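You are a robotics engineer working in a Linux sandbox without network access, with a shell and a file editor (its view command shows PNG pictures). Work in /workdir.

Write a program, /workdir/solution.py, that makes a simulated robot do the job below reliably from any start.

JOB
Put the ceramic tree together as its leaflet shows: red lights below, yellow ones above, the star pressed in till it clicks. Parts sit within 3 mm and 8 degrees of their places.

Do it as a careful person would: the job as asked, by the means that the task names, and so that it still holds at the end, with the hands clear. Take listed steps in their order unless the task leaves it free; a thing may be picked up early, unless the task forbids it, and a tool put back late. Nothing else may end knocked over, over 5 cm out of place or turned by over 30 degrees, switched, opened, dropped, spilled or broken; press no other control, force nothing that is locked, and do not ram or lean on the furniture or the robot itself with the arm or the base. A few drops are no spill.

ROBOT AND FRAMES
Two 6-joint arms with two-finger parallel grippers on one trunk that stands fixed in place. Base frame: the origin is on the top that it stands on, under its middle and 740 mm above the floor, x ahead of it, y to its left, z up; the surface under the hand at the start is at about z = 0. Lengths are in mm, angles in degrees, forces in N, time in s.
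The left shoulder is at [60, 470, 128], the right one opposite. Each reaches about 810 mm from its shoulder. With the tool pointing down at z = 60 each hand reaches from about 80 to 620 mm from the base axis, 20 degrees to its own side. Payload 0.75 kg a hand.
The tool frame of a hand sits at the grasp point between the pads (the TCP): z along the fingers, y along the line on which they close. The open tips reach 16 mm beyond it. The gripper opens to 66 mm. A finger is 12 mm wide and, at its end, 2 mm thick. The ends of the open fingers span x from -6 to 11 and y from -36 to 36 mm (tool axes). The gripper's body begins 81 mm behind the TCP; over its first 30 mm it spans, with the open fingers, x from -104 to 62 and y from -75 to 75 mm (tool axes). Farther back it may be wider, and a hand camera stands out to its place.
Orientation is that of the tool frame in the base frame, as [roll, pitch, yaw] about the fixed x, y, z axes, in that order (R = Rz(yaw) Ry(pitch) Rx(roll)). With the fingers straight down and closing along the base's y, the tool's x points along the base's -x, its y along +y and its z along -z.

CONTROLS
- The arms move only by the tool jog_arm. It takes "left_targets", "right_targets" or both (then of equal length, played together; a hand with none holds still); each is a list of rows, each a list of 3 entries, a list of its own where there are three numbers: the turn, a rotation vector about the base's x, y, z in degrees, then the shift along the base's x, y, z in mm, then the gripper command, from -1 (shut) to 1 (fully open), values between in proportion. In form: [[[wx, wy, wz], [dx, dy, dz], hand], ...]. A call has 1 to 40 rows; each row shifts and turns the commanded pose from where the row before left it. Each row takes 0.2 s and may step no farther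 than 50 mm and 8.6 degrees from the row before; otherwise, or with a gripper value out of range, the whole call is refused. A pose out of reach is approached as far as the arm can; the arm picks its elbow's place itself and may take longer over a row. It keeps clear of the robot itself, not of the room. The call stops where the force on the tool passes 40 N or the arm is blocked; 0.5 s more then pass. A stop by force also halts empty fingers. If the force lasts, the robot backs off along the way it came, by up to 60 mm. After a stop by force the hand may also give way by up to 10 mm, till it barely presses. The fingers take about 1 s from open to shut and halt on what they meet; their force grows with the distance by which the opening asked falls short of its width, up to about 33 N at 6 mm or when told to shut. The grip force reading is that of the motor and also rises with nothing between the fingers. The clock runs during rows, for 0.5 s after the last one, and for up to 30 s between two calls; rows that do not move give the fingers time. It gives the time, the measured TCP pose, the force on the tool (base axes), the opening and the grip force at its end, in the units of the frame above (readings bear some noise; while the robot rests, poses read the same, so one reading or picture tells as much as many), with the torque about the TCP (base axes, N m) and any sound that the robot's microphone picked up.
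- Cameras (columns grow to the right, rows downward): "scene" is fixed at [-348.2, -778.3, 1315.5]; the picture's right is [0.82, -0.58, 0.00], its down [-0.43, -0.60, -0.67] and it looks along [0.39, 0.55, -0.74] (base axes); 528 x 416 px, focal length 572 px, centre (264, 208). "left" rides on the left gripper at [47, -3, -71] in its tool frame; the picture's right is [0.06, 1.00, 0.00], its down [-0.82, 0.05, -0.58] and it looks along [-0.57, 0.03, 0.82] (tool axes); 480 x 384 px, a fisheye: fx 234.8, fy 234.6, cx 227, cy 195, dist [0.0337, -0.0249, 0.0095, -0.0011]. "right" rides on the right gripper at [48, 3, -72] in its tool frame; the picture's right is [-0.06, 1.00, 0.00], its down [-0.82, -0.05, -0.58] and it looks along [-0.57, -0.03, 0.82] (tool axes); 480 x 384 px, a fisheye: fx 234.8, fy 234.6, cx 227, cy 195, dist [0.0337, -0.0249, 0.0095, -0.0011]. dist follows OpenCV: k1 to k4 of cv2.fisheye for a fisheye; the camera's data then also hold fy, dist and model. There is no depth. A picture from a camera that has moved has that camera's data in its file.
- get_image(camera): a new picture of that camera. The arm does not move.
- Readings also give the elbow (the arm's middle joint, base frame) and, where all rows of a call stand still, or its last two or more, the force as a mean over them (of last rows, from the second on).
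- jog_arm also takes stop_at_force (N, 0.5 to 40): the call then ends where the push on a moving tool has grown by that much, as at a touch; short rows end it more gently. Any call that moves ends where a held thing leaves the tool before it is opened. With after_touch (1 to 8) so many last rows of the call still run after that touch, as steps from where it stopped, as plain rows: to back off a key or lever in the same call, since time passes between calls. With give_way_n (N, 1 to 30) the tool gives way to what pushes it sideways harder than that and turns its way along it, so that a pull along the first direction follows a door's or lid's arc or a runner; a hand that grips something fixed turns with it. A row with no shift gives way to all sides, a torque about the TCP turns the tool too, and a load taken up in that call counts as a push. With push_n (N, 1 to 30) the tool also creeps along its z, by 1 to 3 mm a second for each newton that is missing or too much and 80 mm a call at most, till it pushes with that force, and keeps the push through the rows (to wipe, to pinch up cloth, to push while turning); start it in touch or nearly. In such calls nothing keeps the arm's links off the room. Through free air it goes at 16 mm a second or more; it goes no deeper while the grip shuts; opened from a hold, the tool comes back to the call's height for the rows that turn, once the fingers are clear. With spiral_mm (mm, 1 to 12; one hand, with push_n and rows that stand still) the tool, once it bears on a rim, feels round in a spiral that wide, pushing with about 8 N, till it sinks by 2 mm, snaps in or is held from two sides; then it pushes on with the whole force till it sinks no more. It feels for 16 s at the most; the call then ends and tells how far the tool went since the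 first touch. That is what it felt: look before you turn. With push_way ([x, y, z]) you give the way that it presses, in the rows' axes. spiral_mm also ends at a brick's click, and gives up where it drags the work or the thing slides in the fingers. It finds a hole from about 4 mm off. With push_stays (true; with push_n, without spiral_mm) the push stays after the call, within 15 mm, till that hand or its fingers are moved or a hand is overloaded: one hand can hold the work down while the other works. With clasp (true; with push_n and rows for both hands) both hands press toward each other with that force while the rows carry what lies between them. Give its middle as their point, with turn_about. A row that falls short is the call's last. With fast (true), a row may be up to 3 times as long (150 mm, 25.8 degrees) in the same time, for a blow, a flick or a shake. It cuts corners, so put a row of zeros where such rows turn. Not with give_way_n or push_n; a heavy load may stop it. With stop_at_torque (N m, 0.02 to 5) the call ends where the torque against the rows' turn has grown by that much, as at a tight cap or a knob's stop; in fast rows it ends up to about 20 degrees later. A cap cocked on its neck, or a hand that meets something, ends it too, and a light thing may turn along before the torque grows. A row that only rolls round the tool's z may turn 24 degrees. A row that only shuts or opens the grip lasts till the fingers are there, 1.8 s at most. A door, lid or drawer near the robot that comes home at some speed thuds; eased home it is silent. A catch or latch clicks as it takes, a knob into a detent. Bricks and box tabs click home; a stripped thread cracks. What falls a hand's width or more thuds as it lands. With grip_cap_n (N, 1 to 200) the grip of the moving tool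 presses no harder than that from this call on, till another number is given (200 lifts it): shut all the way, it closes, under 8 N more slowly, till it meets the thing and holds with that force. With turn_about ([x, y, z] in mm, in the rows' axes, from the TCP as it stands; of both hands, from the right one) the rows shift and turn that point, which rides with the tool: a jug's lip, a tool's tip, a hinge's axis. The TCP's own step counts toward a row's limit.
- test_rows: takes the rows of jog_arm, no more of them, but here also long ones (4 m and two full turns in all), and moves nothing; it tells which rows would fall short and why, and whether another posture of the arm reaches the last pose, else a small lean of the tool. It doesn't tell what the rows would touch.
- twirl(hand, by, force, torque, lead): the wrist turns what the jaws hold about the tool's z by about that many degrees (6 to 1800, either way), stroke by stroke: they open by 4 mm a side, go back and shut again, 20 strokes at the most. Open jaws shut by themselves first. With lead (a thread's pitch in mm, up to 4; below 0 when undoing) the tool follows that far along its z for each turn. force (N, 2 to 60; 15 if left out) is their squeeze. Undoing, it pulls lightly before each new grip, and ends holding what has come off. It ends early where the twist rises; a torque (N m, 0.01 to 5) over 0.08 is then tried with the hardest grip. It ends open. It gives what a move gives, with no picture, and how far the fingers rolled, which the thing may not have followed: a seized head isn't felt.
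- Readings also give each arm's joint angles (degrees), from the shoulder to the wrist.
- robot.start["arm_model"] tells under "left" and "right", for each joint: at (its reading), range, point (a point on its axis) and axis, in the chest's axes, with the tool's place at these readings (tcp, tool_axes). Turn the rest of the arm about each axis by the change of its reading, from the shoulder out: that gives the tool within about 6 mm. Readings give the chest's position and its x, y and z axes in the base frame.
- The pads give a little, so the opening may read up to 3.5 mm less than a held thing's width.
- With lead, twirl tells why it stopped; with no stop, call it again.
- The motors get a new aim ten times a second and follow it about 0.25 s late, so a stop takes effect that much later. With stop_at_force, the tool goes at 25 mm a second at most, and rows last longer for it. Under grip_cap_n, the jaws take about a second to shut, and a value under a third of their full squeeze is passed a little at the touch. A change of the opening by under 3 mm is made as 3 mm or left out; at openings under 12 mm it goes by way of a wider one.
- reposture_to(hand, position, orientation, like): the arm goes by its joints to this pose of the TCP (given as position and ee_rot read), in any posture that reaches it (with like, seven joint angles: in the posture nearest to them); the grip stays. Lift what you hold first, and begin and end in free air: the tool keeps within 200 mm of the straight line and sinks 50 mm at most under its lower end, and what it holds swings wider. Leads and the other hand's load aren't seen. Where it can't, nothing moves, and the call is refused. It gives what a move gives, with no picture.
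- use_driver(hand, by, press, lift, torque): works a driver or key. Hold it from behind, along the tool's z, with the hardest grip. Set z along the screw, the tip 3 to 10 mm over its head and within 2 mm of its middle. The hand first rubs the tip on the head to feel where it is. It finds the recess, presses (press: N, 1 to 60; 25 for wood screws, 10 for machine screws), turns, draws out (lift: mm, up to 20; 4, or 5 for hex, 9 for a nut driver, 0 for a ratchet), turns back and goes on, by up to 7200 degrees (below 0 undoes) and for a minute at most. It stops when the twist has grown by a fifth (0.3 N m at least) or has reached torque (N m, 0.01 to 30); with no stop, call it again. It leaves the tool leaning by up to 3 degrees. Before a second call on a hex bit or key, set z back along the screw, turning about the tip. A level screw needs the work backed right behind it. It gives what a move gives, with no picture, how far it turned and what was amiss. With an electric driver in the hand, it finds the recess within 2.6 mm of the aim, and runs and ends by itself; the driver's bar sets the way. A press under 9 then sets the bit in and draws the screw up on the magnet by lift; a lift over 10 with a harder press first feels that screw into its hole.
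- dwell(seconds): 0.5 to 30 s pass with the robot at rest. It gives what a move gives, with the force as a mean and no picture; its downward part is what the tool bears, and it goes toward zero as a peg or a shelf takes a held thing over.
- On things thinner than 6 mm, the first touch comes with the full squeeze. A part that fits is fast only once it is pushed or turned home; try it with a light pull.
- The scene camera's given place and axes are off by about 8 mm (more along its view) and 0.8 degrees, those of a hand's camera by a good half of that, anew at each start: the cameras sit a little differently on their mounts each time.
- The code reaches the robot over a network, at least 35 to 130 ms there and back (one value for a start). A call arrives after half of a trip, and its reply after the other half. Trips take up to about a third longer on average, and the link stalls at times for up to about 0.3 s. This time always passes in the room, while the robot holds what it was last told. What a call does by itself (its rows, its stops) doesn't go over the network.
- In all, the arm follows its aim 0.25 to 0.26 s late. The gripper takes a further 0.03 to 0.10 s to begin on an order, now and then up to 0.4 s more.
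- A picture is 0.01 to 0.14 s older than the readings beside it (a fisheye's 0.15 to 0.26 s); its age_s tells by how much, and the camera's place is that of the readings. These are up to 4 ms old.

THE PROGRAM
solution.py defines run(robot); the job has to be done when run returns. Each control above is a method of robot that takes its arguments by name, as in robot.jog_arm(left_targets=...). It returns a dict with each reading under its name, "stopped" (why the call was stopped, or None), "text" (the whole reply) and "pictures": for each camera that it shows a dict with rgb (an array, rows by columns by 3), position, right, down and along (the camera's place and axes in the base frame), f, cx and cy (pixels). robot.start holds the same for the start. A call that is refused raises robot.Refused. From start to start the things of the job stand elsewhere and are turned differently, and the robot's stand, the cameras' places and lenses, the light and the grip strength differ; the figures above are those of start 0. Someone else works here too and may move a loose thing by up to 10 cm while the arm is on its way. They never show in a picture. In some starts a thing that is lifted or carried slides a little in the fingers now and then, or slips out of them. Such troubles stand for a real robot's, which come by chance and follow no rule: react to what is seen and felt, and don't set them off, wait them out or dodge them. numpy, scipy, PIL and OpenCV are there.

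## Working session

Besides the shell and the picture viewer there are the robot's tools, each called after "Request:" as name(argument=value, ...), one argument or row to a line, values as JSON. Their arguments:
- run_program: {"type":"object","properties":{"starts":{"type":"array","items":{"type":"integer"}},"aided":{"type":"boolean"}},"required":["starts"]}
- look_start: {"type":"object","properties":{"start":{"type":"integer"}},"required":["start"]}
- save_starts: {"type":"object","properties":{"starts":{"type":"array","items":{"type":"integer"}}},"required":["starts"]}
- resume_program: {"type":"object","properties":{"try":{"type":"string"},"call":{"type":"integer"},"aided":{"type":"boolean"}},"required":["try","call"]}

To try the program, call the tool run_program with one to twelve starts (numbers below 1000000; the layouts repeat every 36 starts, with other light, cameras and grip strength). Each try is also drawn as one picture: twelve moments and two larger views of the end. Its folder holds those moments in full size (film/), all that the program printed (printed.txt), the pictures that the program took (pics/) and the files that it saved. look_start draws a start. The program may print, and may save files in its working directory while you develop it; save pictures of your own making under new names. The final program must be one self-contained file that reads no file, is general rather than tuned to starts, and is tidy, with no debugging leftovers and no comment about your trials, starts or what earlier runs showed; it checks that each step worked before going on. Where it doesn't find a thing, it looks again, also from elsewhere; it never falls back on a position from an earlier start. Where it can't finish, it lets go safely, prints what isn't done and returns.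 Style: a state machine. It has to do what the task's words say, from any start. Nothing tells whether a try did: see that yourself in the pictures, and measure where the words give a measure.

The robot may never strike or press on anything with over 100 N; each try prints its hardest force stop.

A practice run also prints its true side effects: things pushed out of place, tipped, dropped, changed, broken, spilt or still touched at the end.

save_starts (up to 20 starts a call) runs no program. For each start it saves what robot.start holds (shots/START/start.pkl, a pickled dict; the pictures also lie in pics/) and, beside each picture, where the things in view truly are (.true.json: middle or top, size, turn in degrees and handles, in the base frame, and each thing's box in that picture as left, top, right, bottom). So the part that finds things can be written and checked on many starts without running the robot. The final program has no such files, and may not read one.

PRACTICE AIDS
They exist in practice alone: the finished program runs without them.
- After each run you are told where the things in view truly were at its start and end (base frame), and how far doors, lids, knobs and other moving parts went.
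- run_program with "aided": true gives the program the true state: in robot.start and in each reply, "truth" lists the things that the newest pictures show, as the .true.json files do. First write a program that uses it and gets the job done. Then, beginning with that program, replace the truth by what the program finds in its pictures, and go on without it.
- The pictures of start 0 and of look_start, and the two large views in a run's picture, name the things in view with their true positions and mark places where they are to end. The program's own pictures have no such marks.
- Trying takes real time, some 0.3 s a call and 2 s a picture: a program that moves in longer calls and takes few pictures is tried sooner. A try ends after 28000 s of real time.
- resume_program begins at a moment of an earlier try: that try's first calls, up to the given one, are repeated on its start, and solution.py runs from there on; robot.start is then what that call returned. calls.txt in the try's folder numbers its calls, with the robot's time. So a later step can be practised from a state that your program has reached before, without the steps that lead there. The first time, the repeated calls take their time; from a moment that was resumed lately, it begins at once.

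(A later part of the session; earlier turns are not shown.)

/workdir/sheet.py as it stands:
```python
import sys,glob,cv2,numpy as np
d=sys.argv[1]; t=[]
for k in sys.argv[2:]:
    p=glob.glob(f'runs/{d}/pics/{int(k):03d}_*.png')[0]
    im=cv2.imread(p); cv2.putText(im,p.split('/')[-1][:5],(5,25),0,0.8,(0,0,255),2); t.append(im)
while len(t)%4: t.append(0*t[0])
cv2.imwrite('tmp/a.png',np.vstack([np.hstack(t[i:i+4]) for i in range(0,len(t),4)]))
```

```bash
cd /workdir && cat src/h_job.py
```

```text
# --------------------------------------------------------------------------------------- job

class Step:
    """One place of the tree: which shape goes there, on which carrier, and where in the carrier's frame."""

    def __init__(self, shape, carrier, socket=None):
        self.shape, self.carrier, self.socket = shape, carrier, socket
        self.seat = shift(z=carrier.platform) if socket is None else shift(*socket) @ shift(z=-STEM_LENGTH)
        self.part, self.troubles, self.misses = None, 0, 0
        self.tried = []  # the tool's poses in which the step has run into trouble


def leaflet_steps():
    """The steps in the leaflet's order."""
    return [Step(LARGE, BASE), *(Step(RED, LARGE, socket) for socket in LARGE.sockets),
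            Step(MEDIUM, LARGE), *(Step(YELLOW, MEDIUM, socket) for socket in MEDIUM.sockets),
            Step(SMALL, MEDIUM), Step(STAR, SMALL, SMALL.sockets[0])]


class Plan(NamedTuple):
    """Which arm takes which part and how, and whether it gets to the tree without a stop on the table."""

    cost: float
    part: Part
    arm: Arm = None
    grip: Grip = None
    hold: np.ndarray = None
    direct: bool = False


class Builder:
    """The state machine. Every state is a method that returns the next state.

    After `survey`, each part goes through choose, inspect, grasp, deliver, stack or insert, and check.
    `set_down` is a stop on the table for a new hold, and `search` looks for a part that is missing.
    `review` comes before each further tier and after `press`. Any trouble leads to `recover`.
    """

    PARKING = {"left": (300, 500, 310), "right": (300, -500, 310)}
    SURVEY = {  # places, yaws and tilts of the hands, from which their cameras cover the table
        "right": [(300, -120, 280, 135, 5), (280, -130, 290, 0, 8), (370, -130, 290, 0, 30), (300, -40, 270, 65, 22)],
        "left": [(280, 170, 290, 0, 8), (370, 170, 290, 0, 30), (310, 130, 280, -125, 10),
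                 (340, 330, 280, -165, 0), (280, 470, 290, 0, 8), (370, 470, 290, 0, 30), (300, 420, 290, 90, 10)]}
    ALLOWANCES = (0.65, 0.65, 0.65, -0.4, 1.7)  # how far short of a socket a peg is aimed, by its misses so far
    MOST_TROUBLES = 14

    def __init__(self, robot):
        self.robot, self.calibration, self.room = robot, Calibration(), Room()
        self.arms = {side: Arm(robot, side, self.calibration) for side in SHOULDERS}
        self.steps = leaflet_steps()
        self.arm, self.step, self.plan, self.first_view = self.arms["left"], self.steps[0], None, None
        self.surveyed, self.reviewed, self.clicked = False, True, False

    def run(self):
        state = self.survey
        while state:
            try:
                state = state()
            except TROUBLES as trouble:
                print(f"{self.step.shape.name}: {trouble}")
                state = self.recover

    # ----- states

    def survey(self):
        """Look over the table with both hands, calibrate them, and note the parts and the clutter."""
        views = []
        for arm in self.arms.values():
            self.arm = arm
            arm.bend_elbow()
        for side, other in (("left", "right"), ("right", "left")):
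            self.park(self.arms[other])
            self.arm, own = self.arms[side], []
            for x, y, z, yaw, tilt in self.SURVEY[side]:
                self.travel(shift(x, y, z) @ hand_down(yaw, tilt))
                own.append(self.arm.look())
            self.arm.adjust_camera(own)
            views += own
        for shape, pose in calibrate(self.calibration, views).items():
            self.room.add_ceramic(shape, pose)
        for view in views:
            self.room.note_brass(view)
        for view in views:
            self.room.note(view)
        self.surveyed = True
        return self.choose

    def choose(self):
        """Take up the first open step, and choose the part and the arm for it."""
        step = next((step for step in self.steps if step.part is None), None)
        if self.step.troubles > self.MOST_TROUBLES:
            return self.finish
        if step is None and not self.clicked:
            self.step = self.steps[-1]
            return self.press
        if not self.reviewed and (step is None or step.socket is None):
            return self.review
        if step is None:
            return self.finish
        self.step = step
        if self.carrier is None or not self.room.loose(step.shape):
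            return self.search
        if not self.carrier.squared:
            self.use(self.arms["left"])
            self.locate(self.carrier)
        plans = [plan for plan in map(self.plan_for, self.in_the_way()) if plan.arm]
        self.plan = min(plans or map(self.plan_for, self.room.loose(step.shape)), key=lambda plan: plan.cost)
        if self.plan.arm is None:
            self.use(self.arms["left" if self.plan.part.middle[1] > -100 else "right"])
            self.locate(self.plan.part)
            raise Trouble("no hand can bring it to its place")
        return self.inspect

    def search(self):
        """Look round the table from near by, till the missing part turns up."""
        shape = self.step.carrier if self.carrier is None else self.step.shape
        places = [np.array([x, y, 15.0]) for x in (0, 150, 310, 470) for y in range(-220, 700 if x else 300, 170)]
        self.room.false_places.clear()
        self.step.troubles += 1
        while places and self.step.troubles <= self.MOST_TROUBLES:
            places.sort(key=lambda place: -length(place - self.arm.tool[:3, 3]))
            place = places.pop()
            self.use(self.arms["left" if place[1] > -100 else "right"])
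            self.travel(self.planner().viewpoint(self.arm, place[None], 240 + 20 * (self.step.troubles % 5)))
            view = self.look()
            fit = isinstance(shape, Scalloped) and self.find_loose(view, shape)
            if fit:
                self.room.add_ceramic(shape, fit.pose)
            if fit or self.room.loose(shape):
                return self.choose
        self.step.troubles += 4
        raise Trouble(f"found no {shape.name}")

    def inspect(self):
        """Measure the chosen part from near by, and plan anew with what was seen."""
        arm, part = self.use(self.plan.arm), self.plan.part
        try:
            self.first_view = self.locate(part)
        except Gone:
            return self.choose
        if self.seated(part):
            return self.check
        part.inspections += 1
        self.plan = self.plan_for(part)
        return self.grasp if self.plan.arm is arm else self.choose

    def grasp(self):
        """Take the part, checking its place from above, the width of the grip and how it hangs in the fingers."""
        arm, part, grip = self.arm, self.plan.part, self.plan.grip
        up = -(part.pose @ self.plan.hold)[:3, 2] if part.toppled else part.top_side
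        self.travel(shift(*HOVER * up) @ part.pose @ self.plan.hold)
        if not self.confirm(part, [self.first_view, self.look()]):
            raise Trouble(f"the {part.shape.name} is not where it was")
        tool = part.pose @ self.plan.hold
        arm.set_opening(grip.width + grip.spare)
        arm.approach(shift(*28 * up) @ tool, PADS, (5,), across=1.5)
        arm.approach(shift(*4 * up) @ tool, PADS, (8, 4), across=1.0)
        if arm.lower(tool, PADS, stride=5, firmness=5) > 3:
            raise Trouble("the fingers met something on the way down")
        arm.set_opening(0)
        if not -4 < arm.opening - grip.width < 2.5:
            raise Trouble(f"the fingers closed to {arm.opening:.0f} mm")
        in_hand = inverse(arm.tool) @ part.pose
        part.in_hand = shift(y=-carry(in_hand, part.shape.middle)[1]) @ in_hand
        part.grip, part.askew, arm.load = grip, not part.mountable_by(grip), part
        self.room.bare |= self.room.ground_of(part)
        arm.rise(HOVER)
        self.look(fit_new_load)
        return self.deliver

    def deliver(self):
        """Decide whether the held part goes to the tree or to a stop on the table."""
        if self.arm.load.askew or not self.plan_for(self.arm.load).direct:
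            return self.set_down
        return self.stack if self.step.socket is None else self.insert

    def set_down(self):
        """Rest the held part on a free spot from which either hand can take it by a better hold."""
        arm, part = self.arm, self.arm.load
        planner, held = self.planner(), (inverse(part.in_hand)[None], np.zeros(1))
        _, _, rest = min((planner.relay(arm, taker, part, self.seats_for(part), *held) for taker in self.arms.values()),
                         key=lambda option: option[0])
        if rest is None:
            raise Trouble("there is no room to set it down")
        release = rest @ on_rim(part.shape, inverse(part.in_hand))
        self.travel(shift(z=HOVER) @ release @ inverse(part.in_hand))
        self.look()
        tool, foot = release @ inverse(part.in_hand), part.in_hand[:3, 3]
        arm.approach(shift(z=30 if part.askew else 5) @ tool, foot, (8, 4), across=2)
        arm.lower(shift(z=-8) @ tool, foot, stride=2, firmness=2.5)
        self.let_go()
        part.pose, part.seen_from, part.squared, part.failures = rest, 0.0, False, []
        part.set_downs += 1
        if part.set_downs > 2:
            raise Trouble("it has been set down again")
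        return self.choose

    def stack(self):
        """Lower the held tier on to its carrier's tenon; the small tier does not show which way it fits."""
        arm, part = self.arm, self.arm.load
        self.locate(self.carrier)
        for _ in range(1 if part.shape.square else 2):
            seat = self.best_seat()
            self.travel(shift(z=HOVER) @ seat @ inverse(part.in_hand))
            self.look()
            tool, foot = seat @ inverse(part.in_hand), part.in_hand[:3, 3]
            arm.approach(shift(z=TENON_HEIGHT + 3) @ tool, foot, (9, 5, 2), across=0.6)
            above = arm.lower(shift(z=-6) @ tool, foot, stride=4, firmness=4) - 6
            if 3.5 < above < TENON_HEIGHT - 3:  # it is on the tenon, and rubs on it
                above = arm.lower(shift(z=-6) @ tool, foot, stride=4, firmness=7) - 6
            NOTES.append(f'[above {above:.1f}]')
            if -5 < above < TENON_HEIGHT / 2:
                self.let_go()
                return self.check
            arm.rise(HOVER - above)
            if not part.shape.square:
                part.in_hand = part.in_hand @ turn(2, 45)
        raise Trouble(f"it came to rest {above:.0f} mm above its seat")

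    def insert(self):
        """Put the held peg's stem into its socket; watch that it sinks in and that the tier does not tip under it.

        Where the stem comes down on the rim, the height of that touch tells how far from the camera it really is.
        """
        arm, part, carrier, step = self.arm, self.arm.load, self.carrier, self.step
        on_carrier = self.hover_over_socket()
        tool, tip = carrier.pose @ on_carrier @ shift(z=STEM_LENGTH) @ inverse(part.in_hand), part.in_hand[:3, 3]
        mouth = carry(tool, tip)
        sight = unit(mouth - carry(tool, arm.mount[:3, 3]))
        allowance = self.ALLOWANCES[step.misses % len(self.ALLOWANCES)]
        tool = shift(*-allowance * unit(sight[:2]) - part.shape.range_error * sight[:2]) @ tool
        arm.approach(shift(z=3.7) @ tool, tip, (8, 5.5, 3, 1.3), across=0.45)
        for depth in (1.7, 4.0, 6.4):
            arm.lower(shift(z=-depth) @ tool, tip, stride=8, firmness=6)
            view = self.look(fit_load if part.shape is STAR else None)
            moved = socket_shift(view, carrier.shape, carrier.pose, step.socket)
            NOTES.append(f'[in {(mouth - carry(arm.tool, part.in_hand[:3, 3]))[2]:.1f} {moved if moved is None else moved[2].round(1)}]')
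            if moved is not None:
                sunk = (mouth + moved - carry(arm.tool, part.in_hand[:3, 3]))[2]
                if sunk > 0.75 * depth - 1.4 and -moved[2] < 1.2 + 0.25 * depth:
                    continue
                farther = 0.8 * np.clip(-sunk - 0.5, -1, 3) / -sight[2]
                part.in_hand = shift(*farther * unit(tip - arm.mount[:3, 3])) @ part.in_hand
                NOTES.append(f'[farther {farther:.1f}]')
            step.misses += 1
            arm.ease_up(depth + 5.5)
            raise Trouble("the stem missed the socket")
        NOTES.append(f'[slope {length(sight[:2]) / -sight[2]:.1f} range {(mouth - carry(tool, tip))[:2] @ unit(sight[:2]):.1f} seen {(mouth + moved - carry(arm.tool, part.in_hand[:3, 3]))[:2] @ unit(sight[:2]):.1f}]')
        self.let_go()
        return self.check

    def check(self):
        """See that the part stays in its seat."""
        part, view = self.plan.part, self.look()
        if isinstance(part.shape, Peg):
            part.pose, self.reviewed = self.nearest_seat(part.pose), False
            NOTES.append(f'[share {colour_share(view, part.shape, part.pose):.2f}]')
            if self.missing([part], view):
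                self.room.parts.remove(part)
                raise Trouble("it has not stayed in its socket")
        else:
            if not self.confirm(part, [view]):
                self.locate(part)
            NOTES.append(f'[gap {twist(inverse(self.nearest_seat(part.pose)) @ part.pose).round(1)}]')
            if not self.seated(part):
                raise Trouble("it is not in its seat")
        self.step.part, part.mounted, part.squared = part, True, True
        return self.choose

    def press(self):
        """Press the star home, with a fingertip on each side of its top, till it clicks."""
        star, planner = self.step.part, self.planner(without=self.step.part)
        tilts = np.tile((0, 12, 25), 2)
        holds = shift(z=STAR_SHOULDER) @ hand_down(np.repeat((90, 270), 3), tilts) @ shift(*-FINGERTIPS)
        costs = {arm: planner.cost(arm, star.pose @ holds, hand_points(20)) + (tilts / 15) ** 2 + (arm is not self.arm)
                 + strain(arm.joints_for(shift(z=25) @ star.pose @ holds)) for arm in self.arms.values()}
        arm = self.use(min(costs, key=lambda arm: costs[arm].min()))
        hold, self.reviewed = holds[costs[arm].argmin()], False
        if self.missing([star], self.locate(self.carrier)):
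            self.step.troubles += 1
            return self.review
        self.travel(shift(z=35) @ star.pose @ hold)
        fit = refit([self.look()], STAR, star.pose)
        NOTES.append(f'[star fit {fit and (fit.pose - star.pose)[:3, 3].round(1)} cost {costs[arm].min():.1f}]')
        tool, clicks = (fit.pose if fit else star.pose) @ hold, arm.clicks
        arm.set_opening(20)
        try:
            arm.approach(shift(z=18) @ tool, FINGERTIPS, (5,), across=1.2)
            arm.approach(shift(z=4) @ tool, FINGERTIPS, (5, 2), across=0.8)
            for depth in np.arange(-1, 18, 1.5):
                if arm.clicks == clicks:
                    arm.step_to(carry(tool, FINGERTIPS) - (0, 0, depth), FINGERTIPS, trust=0)
                    NOTES.append(f'{depth}:{(carry(arm.tool, FINGERTIPS) - carry(tool, FINGERTIPS))[2]:.1f}/{self.robot.log[-1][2][arm.side + "_wrist_force"][2]:.0f}')
        finally:
            self.clicked = arm.clicks > clicks
        if not self.clicked:
            raise Trouble("it has not clicked")
        arm.rise(40)
        arm.set_opening(Arm.FULL_OPENING)
        return self.choose

    def review(self):
        """Look the tree over, and take up again any step whose peg is gone."""
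        done = [step for step in self.steps if step.part]
        self.use(self.arms["left"])
        view = self.locate([step.part for step in done if step.socket is None][-1])
        missing = self.missing([step.part for step in done if step.socket is not None], view)
        for step in done:
            if step.part in missing:
                print(f"a {step.shape.name} is missing from the tree")
                self.room.parts.remove(step.part)
                step.part, step.troubles = None, step.troubles + 3
                self.clicked &= step.shape is not STAR
        self.reviewed = True
        return self.choose

    def recover(self):
        """Get the hand clear, find out whether it still holds its part, and go on from there."""
        arm, part, after = self.arm, self.plan and self.plan.part, self.choose
        self.step.troubles += 1
        self.step.tried.append(arm.tool)
        if part:
            part.failures.append(self.plan.grip)
        if arm.load and arm.opening < arm.load.grip.width - 5:
            after = self.lose_load()
        try:
            if arm.load is None and arm.grip == -1:
                arm.set_opening(arm.opening + 10)
            arm.rise(np.clip(300 - arm.tool[2, 3], 0, 30))
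            if arm.load is None:
                arm.set_opening(Arm.FULL_OPENING)
        except TROUBLES as trouble:
            print(f"while backing off: {trouble}")
        if self.step.troubles > self.MOST_TROUBLES:
            return self.give_up
        if not self.surveyed:
            return self.survey
        return self.deliver if arm.load else after

    def give_up(self):
        """Leave a held part on the table, or else on whatever is under the hand."""
        arm = self.arm
        for way_out in (self.set_down, self.lower_load):
            try:
                if arm.load:
                    way_out()
            except TROUBLES as trouble:
                print(f"while letting go: {trouble}")
        return self.finish

    def finish(self):
        """Take the hand well clear of the tree, and tell what is not done."""
        base = self.room.part(BASE)
        over_tree = base is not None and length((base.middle - self.PARKING[self.arm.side])[:2]) < 170
        try:
            self.arm.set_opening(Arm.FULL_OPENING)
            self.arm.load = None
            self.park(self.arm, inward=350 * over_tree)
        except TROUBLES as trouble:
            print(f"while clearing the hand: {trouble}")
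        undone = [f"{step.shape.name} not in place" for step in self.steps if step.part is None]
        if not self.clicked:
            undone.append("star not pressed in")
        print(f"Not done: {', '.join(undone)}." if undone else "The tree is put together.")

    # ----- planning

    @property
    def carrier(self):
        return self.room.part(self.step.carrier)

    def planner(self, without=None):
        return Planner(self.room, self.step.tried, without)

    def in_the_way(self):
        """The loose parts that the large tier, once it is on the base, would cover or hem in against a shoulder."""
        def caught(part):
            gap = length((carry(part.pose, part.shape.hull) - self.carrier.pose[:3, 3])[:, :2]).min() - LARGE.radius
            return gap < (25 if min(length((part.middle - at)[:2]) for at in SHOULDERS.values()) < 190 else 8)

        others = [part for part in self.room.parts if part.shape not in (BASE, LARGE) and len(part.failures) < 4]
        return list(filter(caught, others)) if self.step.shape is LARGE else []

    def seats(self):
        """The poses that the step's part may have on the tree."""
        turns = np.arange(0, 360, 15 if self.step.shape in (RED, YELLOW) else 90)
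        return self.carrier.pose @ self.step.seat @ turn(2, turns)

    def seats_for(self, part):
        """The step's seats; for a part whose turn has not come, poses above them."""
        return self.seats() if part.shape is self.step.shape else shift(z=120) @ self.seats()

    def nearest_seat(self, pose):
        return min(self.seats(), key=lambda seat: abs(wrap(heading(seat[:, 0]) - heading(pose[:, 0]))))

    def seated(self, part):
        gap = twist(inverse(self.nearest_seat(part.pose)) @ part.pose)
        return part.shape is self.step.shape and length(gap[:3]) < 6 and length(gap[3:]) < 8

    def best_seat(self):
        arm, seats, hold = self.arm, self.seats(), inverse(self.arm.load.in_hand)
        costs = self.planner().mounting(arm, arm.load.shape, seats, hold[None])[:, 0]
        if costs.min() > Planner.WORST_COST:
            raise Trouble("its place is out of reach")
        return seats[np.argmin(costs + np.abs(arm.joints_for(seats @ hold) - arm.joints).max(1) / 200)]

    def plan_for(self, part):
        """The cheapest way to bring the part to the tree or, if its turn has not come, out of the way."""
        planner, seats = self.planner(without=part), self.seats_for(part)
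        if part.in_hand is None:
            picks = {(arm, grip): planner.pick(arm, part, grip) for arm in self.arms.values() for grip in part.grips}
            picks = {key: pick for key, pick in picks.items() if len(pick[0])}
        else:
            picks = {(self.arm, part.grip): (inverse(part.in_hand)[None], np.zeros(1))}
        plans = [Plan(planner.WORST_COST, part)]
        for (arm, grip), pick in picks.items():
            if part.shape is self.step.shape and part.mountable_by(grip):
                cost, hold = planner.direct(arm, part, seats, *pick)
                plans.append(Plan(cost, part, arm, grip, hold, direct=True))
        relay_cost = planner.RELAY_COST * (1 + part.set_downs)
        if min(plan.cost for plan in plans) > relay_cost + 1:
            for (arm, grip), pick in picks.items():
                for taker in self.arms.values():
                    cost, hold, _ = planner.relay(arm, taker, part, seats, *pick)
                    plans.append(Plan(cost + relay_cost, part, arm, grip, hold))
        change_of_hands = 0.3 * part.inspections
        plan = min(plans, key=lambda plan: plan.cost + change_of_hands * (plan.arm is not self.arm))
        return plan._replace(cost=plan.cost + len(part.failures) if plan.arm else np.inf)

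    # ----- moving

    def use(self, arm):
        """Go on with this arm, once the other is out of its way."""
        if arm is not self.arm:
            self.park(self.arm)
        self.arm = arm
        return arm

    def park(self, arm, inward=0):
        self.arm, (x, y, z) = arm, self.PARKING[arm.side]
        self.travel(shift(x, y - np.sign(y) * inward, z) @ hand_down(0, 8))

    def travel(self, tool):
        self.arm.follow(self.planner().way(self.arm, tool))

    def hover_over_socket(self):
        """Bring the held peg close over its socket and measure the tier there; return the seat on that tier."""
        arm, part, carrier = self.arm, self.arm.load, self.carrier
        seat = self.best_seat()
        on_carrier = inverse(carrier.pose) @ seat
        self.travel(shift(z=STEM_LENGTH + HOVER) @ seat @ inverse(part.in_hand))
        if not self.confirm(carrier, [self.look()]):
            self.locate(carrier)
            self.travel(shift(z=STEM_LENGTH + HOVER) @ carrier.pose @ on_carrier @ inverse(part.in_hand))
        tool = carrier.pose @ on_carrier @ inverse(part.in_hand)
        arm.approach(shift(z=STEM_LENGTH + 14) @ tool, part.in_hand[:3, 3], (4,), across=1.5)
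        if not self.confirm(carrier, [self.look()]):
            raise Trouble(f"cannot make out the {carrier.shape.name} under it")
        return on_carrier

    def lower_load(self):
        part = self.arm.load
        table = carry(self.arm.tool @ part.in_hand, part.shape.hull)[:, 2].min()
        self.arm.lower(shift(z=-table - 5) @ self.arm.tool, PADS, stride=6, firmness=3)
        self.let_go()

    def let_go(self):
        arm, part = self.arm, self.arm.load
        part.pose, part.in_hand, part.askew, arm.load = arm.tool @ part.in_hand, None, False, None
        arm.set_opening(part.grip.width + part.grip.spare)
        arm.rise(HOVER)
        arm.set_opening(Arm.FULL_OPENING)

    def lose_load(self):
        """Reckon where the part that has slipped out may have landed; return the state that looks for it."""
        part = self.arm.load
        print(f"the {part.shape.name} has slipped out of the fingers")
        part.pose, part.in_hand, part.askew, self.arm.load = self.arm.tool @ part.in_hand, None, False, None
        seat = self.nearest_seat(part.pose)
        off_seat = length((part.pose - seat)[:2, 3])
        if isinstance(part.shape, Scalloped):
            part.pose, part.squared = upright(part.pose, seat[2, 3] if off_seat < 50 else 0), False
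            return self.inspect
        if off_seat < 8 and part.shape is self.step.shape:
            return self.check
        self.room.parts.remove(part)
        return self.choose

    # ----- looking

    def look(self, measure_load=fit_load):
        """Take a picture; measure the load in it, and note what it shows of the table."""
        view, load = self.arm.look(), self.arm.load
        if load and self.arm.opening < load.grip.width - 5:
            raise Trouble("the hand is empty")
        if load and measure_load and not load.askew:
            before, in_hand = load.in_hand, measure_load(view, load.shape, load.in_hand)
            load.askew = in_hand is None
            if load.askew:
                raise Trouble("cannot tell how it lies in the fingers")
            load.in_hand = in_hand
            if length(twist(inverse(before) @ in_hand)[3:]) > 7:
                raise Trouble("it has swung in the fingers")
            view.develop()
        self.room.note(view)
        return view

    def move(self, part, pose):
        """Take note of a part's new pose; the whole tree goes with a mounted part."""
        change = pose @ inverse(part.pose)
        for other in self.room.parts:
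            if other is part or part.mounted and other.mounted:
                other.pose = change @ other.pose
        part.seen_from = 0.0
        if isinstance(part.shape, Peg):
            self.room.merge(part)

    def confirm(self, part, views):
        """Measure the part anew; tell whether it is still about where it was."""
        fit = refit(views, part.shape, part.pose) if part in self.room.parts else None
        if fit:
            self.move(part, fit.pose)
        return fit is not None

    def find_loose(self, view, shape):
        """Fit of the base or of a tier anywhere in the view, or None."""
        fit = find_scalloped(view, shape)
        fit = fit and refit([view], shape, upright(fit.pose, 0))
        if fit or shape is BASE:
            return fit
        others = self.room.ceramics(but=shape)
        return find_leaning(view, shape, others) or find_toppled(view, shape, others)

    def locate(self, part):
        """Look at the part, from new sides if need be, till its pose is certain; return that view."""
        shape, earlier = part.shape, []
        distance = 275 if self.arm.holds_tier else 150 + shape.radius
        while len(earlier) < 5 and part in self.room.parts:
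            points = carry(part.pose, np.concatenate(shape.pieces[:2])[::4])
            farther = 1 + 0.15 * len(earlier)
            earlier.append(self.planner().viewpoint(self.arm, points, farther * distance, earlier, part.top_side))
            self.travel(earlier[-1])
            view = self.look()
            fit = refit([view], shape, part.pose)
            if fit is None:
                loose_tier = isinstance(shape, Scalloped) and not part.mounted
                fit = self.find_loose(view, shape) if loose_tier else find_again(view, shape, part.pose)
                part.squared &= fit is None or (part.mounted and shape is not BASE)
            if fit and part in self.room.parts:
                square = fit.pose if part.squared or isinstance(shape, Peg) else squared_up(fit)
                self.move(part, fit.pose if square is None else square)
                if square is not None:
                    part.squared = True
                    return view
        if part.mounted:
            raise Trouble(f"cannot make out the {shape.name}")
        self.room.discard(part)
        raise Gone(f"the {shape.name} is no longer where it was")

    def missing(self, pegs, view):
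        """The pegs that show in their sockets neither in this view nor in three more, each from another side."""
        missing, earlier = [], []
        while True:
            unseen = [peg for peg in pegs if colour_share(view, peg.shape, peg.pose) < 0.5]
            earlier = earlier if unseen[:1] == pegs[:1] else []
            if len(earlier) == 3:
                missing.append(unseen.pop(0))
                earlier = []
            pegs = unseen
            if not pegs:
                return missing
            points = carry(pegs[0].pose, pegs[0].shape.pieces[0][::8])
            earlier.append(self.planner().viewpoint(self.arm, points, 190, earlier))
            self.travel(earlier[-1])
            view = self.look()


def run(robot):
    Builder(robot).run()
```

```bash
cd /workdir && python3 sheet.py 049_start356 523 526 529 536 538 540 545 549 551 575 577 600 603 626 911 913; sed -n '505,570p' runs/049_start356/calls.txt | tr '\n' ';'; cat runs/049_start356/printed.txt | head -5
```

```text
505 959.0 s jog_arm;506 960.0 s jog_arm;507 961.1 s jog_arm;508 962.1 s jog_arm;509 963.2 s jog_arm;510 964.3 s jog_arm;511 965.4 s jog_arm;512 966.5 s jog_arm;513 967.5 s jog_arm;514 968.6 s jog_arm;515 969.7 s jog_arm;516 970.7 s jog_arm;517 971.8 s jog_arm;518 972.9 s jog_arm;519 973.9 s jog_arm;520 975.0 s jog_arm;521 976.0 s jog_arm;522 977.6 s jog_arm;523 979.4 s jog_arm;524 986.0 s jog_arm;525 986.2 s get_image;526 992.6 s jog_arm;527 992.7 s get_image;528 994.7 s jog_arm;529 995.8 s jog_arm;530 996.8 s jog_arm;531 997.9 s jog_arm;532 999.0 s jog_arm;533 1000.0 s jog_arm;534 1001.1 s jog_arm;535 1002.2 s jog_arm;536 1003.2 s jog_arm;537 1004.4 s jog_arm;538 1005.4 s jog_arm;539 1006.5 s jog_arm;540 1007.6 s jog_arm;541 1008.6 s jog_arm;542 1009.7 s jog_arm;543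 1010.8 s jog_arm;544 1011.8 s jog_arm;545 1012.9 s jog_arm;546 1014.0 s jog_arm;547 1015.4 s jog_arm;548 1017.3 s jog_arm;549 1024.3 s jog_arm;550 1024.5 s get_image;551 1031.5 s jog_arm;552 1031.6 s get_image;553 1033.6 s jog_arm;554 1034.8 s jog_arm;555 1035.9 s jog_arm;556 1037.0 s jog_arm;557 1038.0 s jog_arm;558 1039.1 s jog_arm;559 1040.2 s jog_arm;560 1041.2 s jog_arm;561 1042.3 s jog_arm;562 1043.4 s jog_arm;563 1044.5 s jog_arm;564 1045.5 s jog_arm;565 1046.6 s jog_arm;566 1047.7 s jog_arm;567 1048.7 s jog_arm;568 1049.8 s jog_arm;569 1050.8 s jog_arm;570 1051.9 s jog_arm;medium tier: the medium tier is not where it was
star: it has not clicked
star: it has not clicked
star: it has not clicked
star: it has not clicked
```

View /workdir/tmp/a.png

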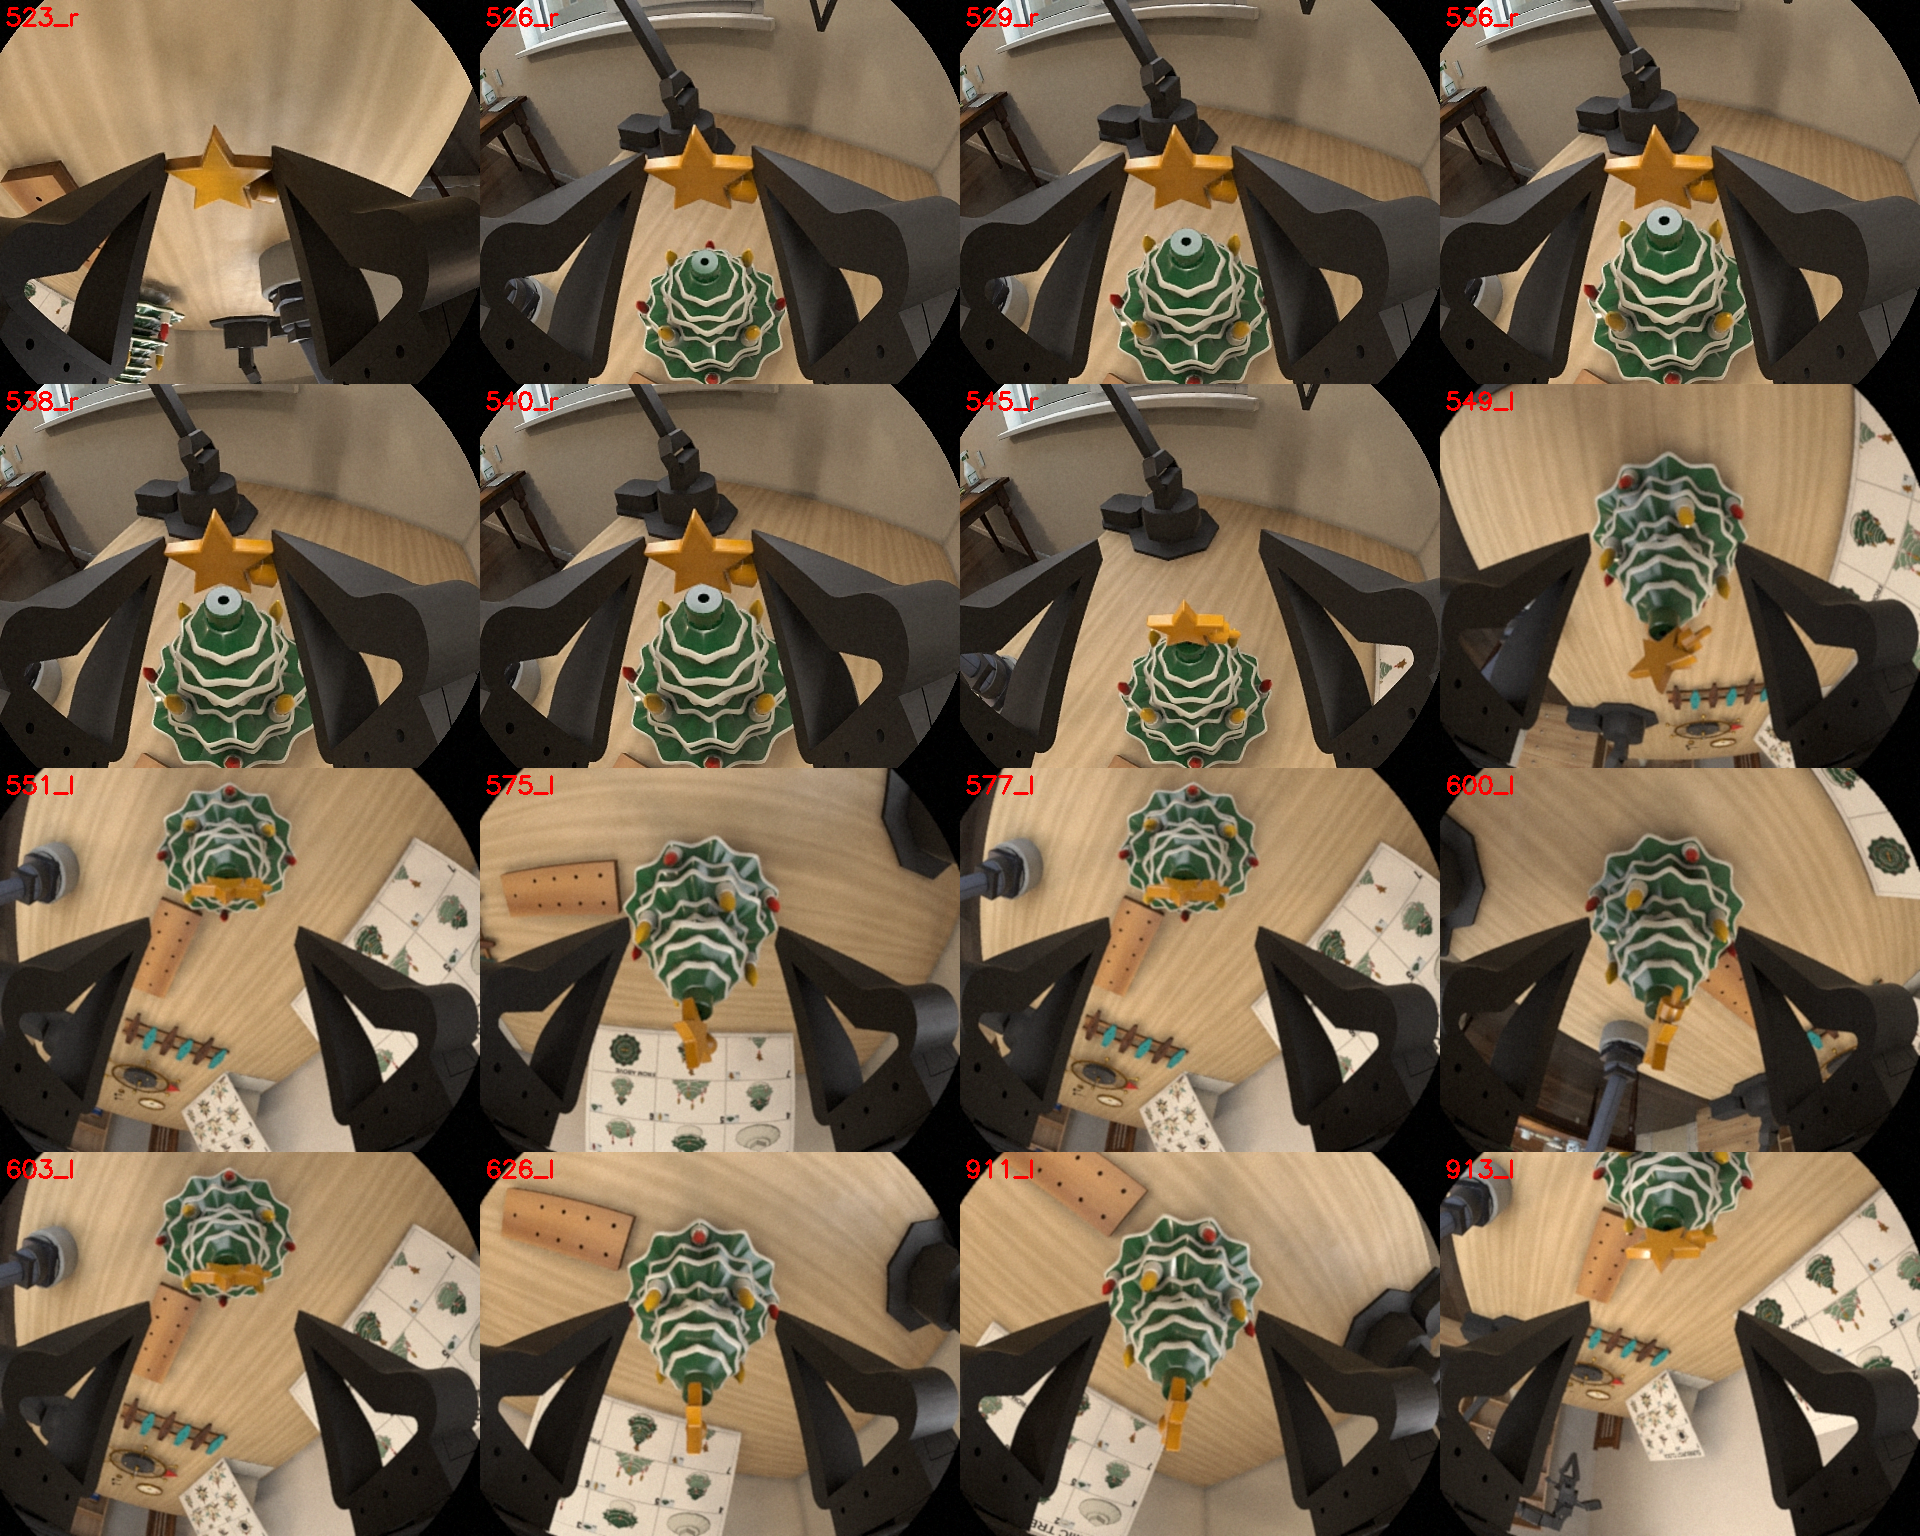

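```bash
cd /workdir && cat src/e_arm.py | sed -n '1,330p'; grep -n "STAR" src/b_shapes.py
```

```text
# --------------------------------------------------------------------------------------- arm

class Trouble(Exception):
    """A step has not gone as planned."""


class Gone(Trouble):
    """A loose part is not to be found at its place."""


TROUBLES = (Trouble, ValueError, LookupError, cv2.error)  # all but the first: a fit or a plan has broken down


def read_pose(reply, side):
    pose = shift(*reply[side + "_position"])
    pose[:3, :3] = Rotation.from_euler("xyz", reply[side + "_ee_rot"], degrees=True).as_matrix()
    return pose


def paced(side, corners):
    """Joint angles, one set for each row, along the straight legs between these sets; slow at both ends."""
    dense = np.concatenate([between(a, b, 12) for a, b in zip(corners, corners[1:])])
    tools = forward(side, dense)
    strides = np.c_[length(np.diff(tools[:, :3, 3], axis=0)) / 28,
                    length(twist(tools[1:] @ inverse(tools[:-1]))[:, 3:]) / 5.5, np.abs(np.diff(dense, axis=0)) / 6]
    progress = np.r_[0, np.cumsum(strides.max(1) + 1e-9)]
    times = np.linspace(0, 1, int(1.6 * progress[-1]) + 2)[1:]
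    marks = progress[-1] * (times - 0.6 * np.sin(2 * np.pi * times) / (2 * np.pi))
    return np.stack([np.interp(marks, progress, angles) for angles in dense.T], -1)


class Arm:
    """One arm with its gripper and its camera.

    Friction lets each joint rest anywhere in a band about its aim, and the arm's weight draws the
    shoulder's band aside. `aim` is the reckoned aim of the joints; every reading corrects it.
    """

    PLAY = np.array([0.11, 0.65, 0.33, 0.11, 0.09, 0.17])
    SHOULDER_JOINT = np.eye(6)[1]
    NEIGHBOURS = np.mgrid[-3:4, -3:4, -3:4].reshape(3, -1).T
    CAMERA_OFFSETS = np.mgrid[-1:2, -1:2, -1:2].reshape(3, -1).T * (7, 7, 13)  # from its given seat, in its own axes
    FULL_OPENING = 66.0

    def __init__(self, robot, side, calibration):
        self.robot, self.side, self.calibration = robot, side, calibration
        self.load, self.grip, self.clicks = None, 1.0, 0
        self.take_reading(robot.start)
        self.aim = self.joints + self.band(self.joints)[0]
        picture = robot.start["pictures"][side]
        camera = shift(*picture["position"])
        camera[:3, :3] = Rotation.from_matrix(np.c_[picture["right"], picture["down"], picture["along"]]).as_matrix()
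        self.lens, self.white_balance = Lens(picture), np.ones(3)
        self.mount = inverse(read_pose(robot.start, side)) @ camera

    def take_reading(self, reply):
        self.joints = backward(self.side, read_pose(reply, self.side))
        self.opening = reply[self.side + "_opening"]
        self.clicks += any(sound in str(reply.get("heard")) for sound in ("click", "snap"))

    def tool_at(self, joints):
        return self.calibration.tool_at(self.side, joints)

    def joints_for(self, tool):
        return self.calibration.joints_for(self.side, tool)

    @property
    def tool(self):
        return self.tool_at(self.joints)

    @property
    def holds_tier(self):
        return self.load is not None and isinstance(self.load.shape, Scalloped)

    # ----- the camera

    def look(self):
        return View(self, self.robot.get_image(camera=self.side)["pictures"][self.side]["rgb"])

    def adjust_camera(self, views):
        """Find the camera's true seat from the fingers in these views, and its colour cast from the table."""
        wood = np.concatenate([view.raw[:150][~view.mask[:150]] for view in views]) + 1.0
        wood = wood[wood[:, 0] > 60]
        blueness = wood[:, 2] / wood[:, 0]
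        self.white_balance = 180 * WOOD / np.median(wood[blueness < np.percentile(blueness, 70)], 0)
        fit = best_of(Fit(view, Fingers(view.opening), view.camera @ inverse(self.mount @ shift(*offset)),
                          (4, 4, 6, 0.4, 0.4, 0.4), (24, 16, 10, 6, 3, 2), self.lens.dark_corners)
                      for view in views for offset in self.CAMERA_OFFSETS)
        if fit.quality < 0.65:
            raise Trouble(f"the {self.side} camera cannot make out the fingers")
        self.mount = inverse(fit.in_camera)
        for view in views:
            view.develop()

    def behind_load(self):
        """Mask of what the load hides from the camera."""
        if self.load is None:
            return np.zeros(self.lens.size, bool)
        return grow(self.lens.silhouette(self.load.shape, inverse(self.mount) @ self.load.in_hand), 3)

    def would_see(self, tools, points):
        """The share of the points that the camera has in free sight from each of these tool poses."""
        pixels = self.lens.project(carry(inverse(tools @ self.mount), points))
        return self.lens.shows(pixels, self.lens.behind_fingers(self.mount, self.opening) | self.behind_load()).mean(-1)

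    # ----- the joints

    def band(self, joints):
        """How far each joint's aim lies ahead of it on average, and by how much it may differ from that."""
        reach = length((links(self.side, joints)[1][:3, 3] - SHOULDERS[self.side])[:2])
        return (self.SHOULDER_JOINT * (0.95 - reach / 267),
                self.PLAY + self.SHOULDER_JOINT * (max(reach, 270) - 400) / 870)

    def outcome(self, joints, aims):
        """Where the joints come to rest for one aim, or for each of several that lie close together."""
        ahead, play = self.band(aims.reshape(-1, 6)[0])
        return np.clip(joints, aims - ahead - play, aims - ahead + play)

    def order(self, control, **arguments):
        """Call one of the robot's controls for this arm, and check that it has run to its end."""
        try:
            reply = control(**arguments)
            self.take_reading(reply)
            reason = reply["stopped"] or next((reply[key] for key in reply if "out of reach" in key), None)
        except self.robot.Refused as refusal:
            reason = refusal
        if reason:
            self.aim = self.joints
            raise Trouble(f"the {self.side} arm stopped: {reason}")

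    def bend_elbow(self):
        """Leave a stretched posture by way of the joints, since rows may fold the elbow the wrong way from there."""
        for _ in range(5):
            if self.joints[2] > JOINT_MIN[2] + 2:
                return
            tool = forward(self.side, self.joints)
            tool = shift(*80 * unit(SHOULDERS[self.side][:2] - tool[:2, 3]), 20) @ tool
            like = list(self.robot.start[self.side + "_joint angles"])
            like[1], like[3], like[5] = backward(self.side, tool)[[1, 2, 4]].tolist()
            self.order(self.robot.reposture_to, hand=self.side, position=tool[:3, 3].tolist(), like=like,
                       orientation=Rotation.from_matrix(tool[:3, :3]).as_euler("xyz", degrees=True).tolist())
            self.aim = self.joints
        raise Trouble(f"the {self.side} arm stays stretched")

    def jog(self, rows, rest):
        self.order(self.robot.jog_arm, **{self.side + "_targets": rows + [[[0, 0, 0], [0, 0, 0], self.grip]] * rest})

    def send(self, commands, trust=0.5):
        """Give one row for each commanded pose; `trust` is how far a short move's reading corrects the aim."""
        for first in range(0, len(commands), 38):
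            start, expected, command, rows = self.joints, self.joints, forward(self.side, self.aim), []
            for wanted in commands[first:first + 38]:
                spin, move = twist(wanted @ inverse(command))[3:].round(1), (wanted - command)[:3, 3].round(1)
                rows.append([spin.tolist(), move.tolist(), self.grip])
                command = np.c_[(nudge(np.r_[0, 0, 0, spin]) @ command)[:, :3], command[:, 3] + np.r_[move, 0]]
                expected = self.outcome(expected, backward(self.side, command))
            self.jog(rows, min(len(rows), 2))
            weight = np.minimum(trust * (1 + np.abs(self.joints - start) / 5), 1)
            self.aim = backward(self.side, command) + weight * (self.joints - expected)

    def set_opening(self, width):
        self.grip = float(np.clip(2 * width / self.FULL_OPENING - 1, -1, 1))
        self.jog([], 3)

    def follow(self, path):
        """Move through these joint angles, one set for each row, making up for the joints' play."""
        ahead, play = self.band(self.joints)
        edge, passed, aims = np.clip((self.aim - self.joints - ahead) / play, -1, 1), self.joints, []
        for joints in path:
            moving = np.abs(joints - passed) > 0.04
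            edge, passed = np.where(moving, np.sign(joints - passed), edge), np.where(moving, joints, passed)
            ahead, play = self.band(joints)
            aims.append(joints + ahead + edge * play)
        self.send(forward(self.side, aims))

    def reaching(self, tool):
        """Joint angles for this pose; where it is too far, the tool leans about its tip till the arm gets there."""
        tip = shift(*tool[:3, 3]) @ turn(2, heading(tool[:3, 3] - SHOULDERS[self.side]))
        joints = self.joints_for(tip @ turn(1, -np.arange(0, 30, 0.25)) @ inverse(tip) @ tool)
        possible = ((joints > JOINT_MIN - 4) & (joints < JOINT_MAX + 4)).all(1)
        if not possible.any():
            raise Trouble(f"the {self.side} arm is at the end of its reach")
        return joints[possible.argmax()]

    def slide(self, tool):
        """Move the tool straight to this pose."""
        start = self.tool
        gap = twist(inverse(start) @ tool)
        poses = start @ nudge(between(np.zeros(6), gap, 2 + int(length(gap[:3]) / 15)))
        self.follow(paced(self.side, np.array([self.joints, *map(self.reaching, poses[1:])])))

    def rise(self, height):
        self.slide(shift(z=height) @ self.tool)

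    def ease_up(self, height):
        """Rise slowly, so that what the hand has tipped settles back without a jolt."""
        self.send([shift(z=z) @ forward(self.side, self.aim) for z in np.arange(0.6, height, 0.6)])

    def step_to(self, place, point, trust=0.5):
        """Bring this point of the tool to a near place by a plain shift, which the arm follows best."""
        command = forward(self.side, self.aim)
        best = wanted = place - carry(self.tool_at(self.outcome(self.joints, self.aim)), point)
        for pitch in (2, 0.6, 0.2):
            shifts = best + pitch * self.NEIGHBOURS
            commands = command + nudge(np.c_[shifts, 0 * shifts]) - np.eye(4)
            reached = carry(self.tool_at(self.outcome(self.joints, backward(self.side, commands))), [point])[:, 0]
            costs = length((reached - place) * [1, 1, 0.5]) ** 2 + 0.01 * length(shifts - wanted) ** 2
            best = shifts[costs.argmin()]
        self.send([shift(*best) @ command], trust)

    def approach(self, tool, point, heights, across):
        """Come down to the pose by way of these heights, till this point of the tool is that near to its place."""
        self.slide(shift(z=heights[0]) @ tool)
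        place = carry(tool, point)
        for height in (*heights[1:], 0):
            self.step_to(place + (0, 0, height), point)
            if (carry(self.tool, point) - place)[2] > height + 7:
                raise Trouble(f"the {self.side} hand is held up on its way down")
        for _ in range(4):
            if length((carry(self.tool, point) - place)[:2]) < across:
                return
            self.step_to(place, point)
        gap = length(carry(self.tool, point) - place)
        if gap > across + 3:
            raise Trouble(f"the {self.side} arm falls short by {gap:.0f} mm")

    def lower(self, tool, point, stride, firmness):
        """Step down to the pose, or till the hand is held up by `firmness` mm; tell how far it stays above."""
        place = carry(tool, point)
        aim = above = (carry(self.tool, point) - place)[2]
        while above > 0.7 and above - aim < firmness:
            aim = max(aim - stride, 0) if aim > 0.5 else aim - min(stride, 1.5)
            self.step_to(place + (0, 0, aim), point, trust=0)
            above = (carry(self.tool, point) - place)[2]
        if above - aim > 2.5:
            self.send([shift(z=above - aim - 1) @ forward(self.side, self.aim)], trust=0)
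        return above
8:STAR_SHOULDER = 50.5  # height at which fingers 20 mm apart meet the star from above
155:STAR_ON_EDGE = [shift(z=18.2) @ turn(1, angle) @ shift(z=-34.3) for angle in (72, 144)]  # standing on two points
156:STAR_GRIPS = [Grip(42.8, 12, 30, 180, tuple(carry(shift(z=34.3) @ turn(1, angle), (0, 0, 6.9))), angle)
160:STAR = Peg("star", "yellow", (400, 1200), [lathe((6.55, 10), (6.55, 18.2)), STEM] + star_points(22.5, 10.2, 6.5, 34.3),
161:           "either", 32, shift(z=8.4) @ turn(1, 94) @ turn(2, 90), 1.8, STAR_GRIPS, 2.3)
```

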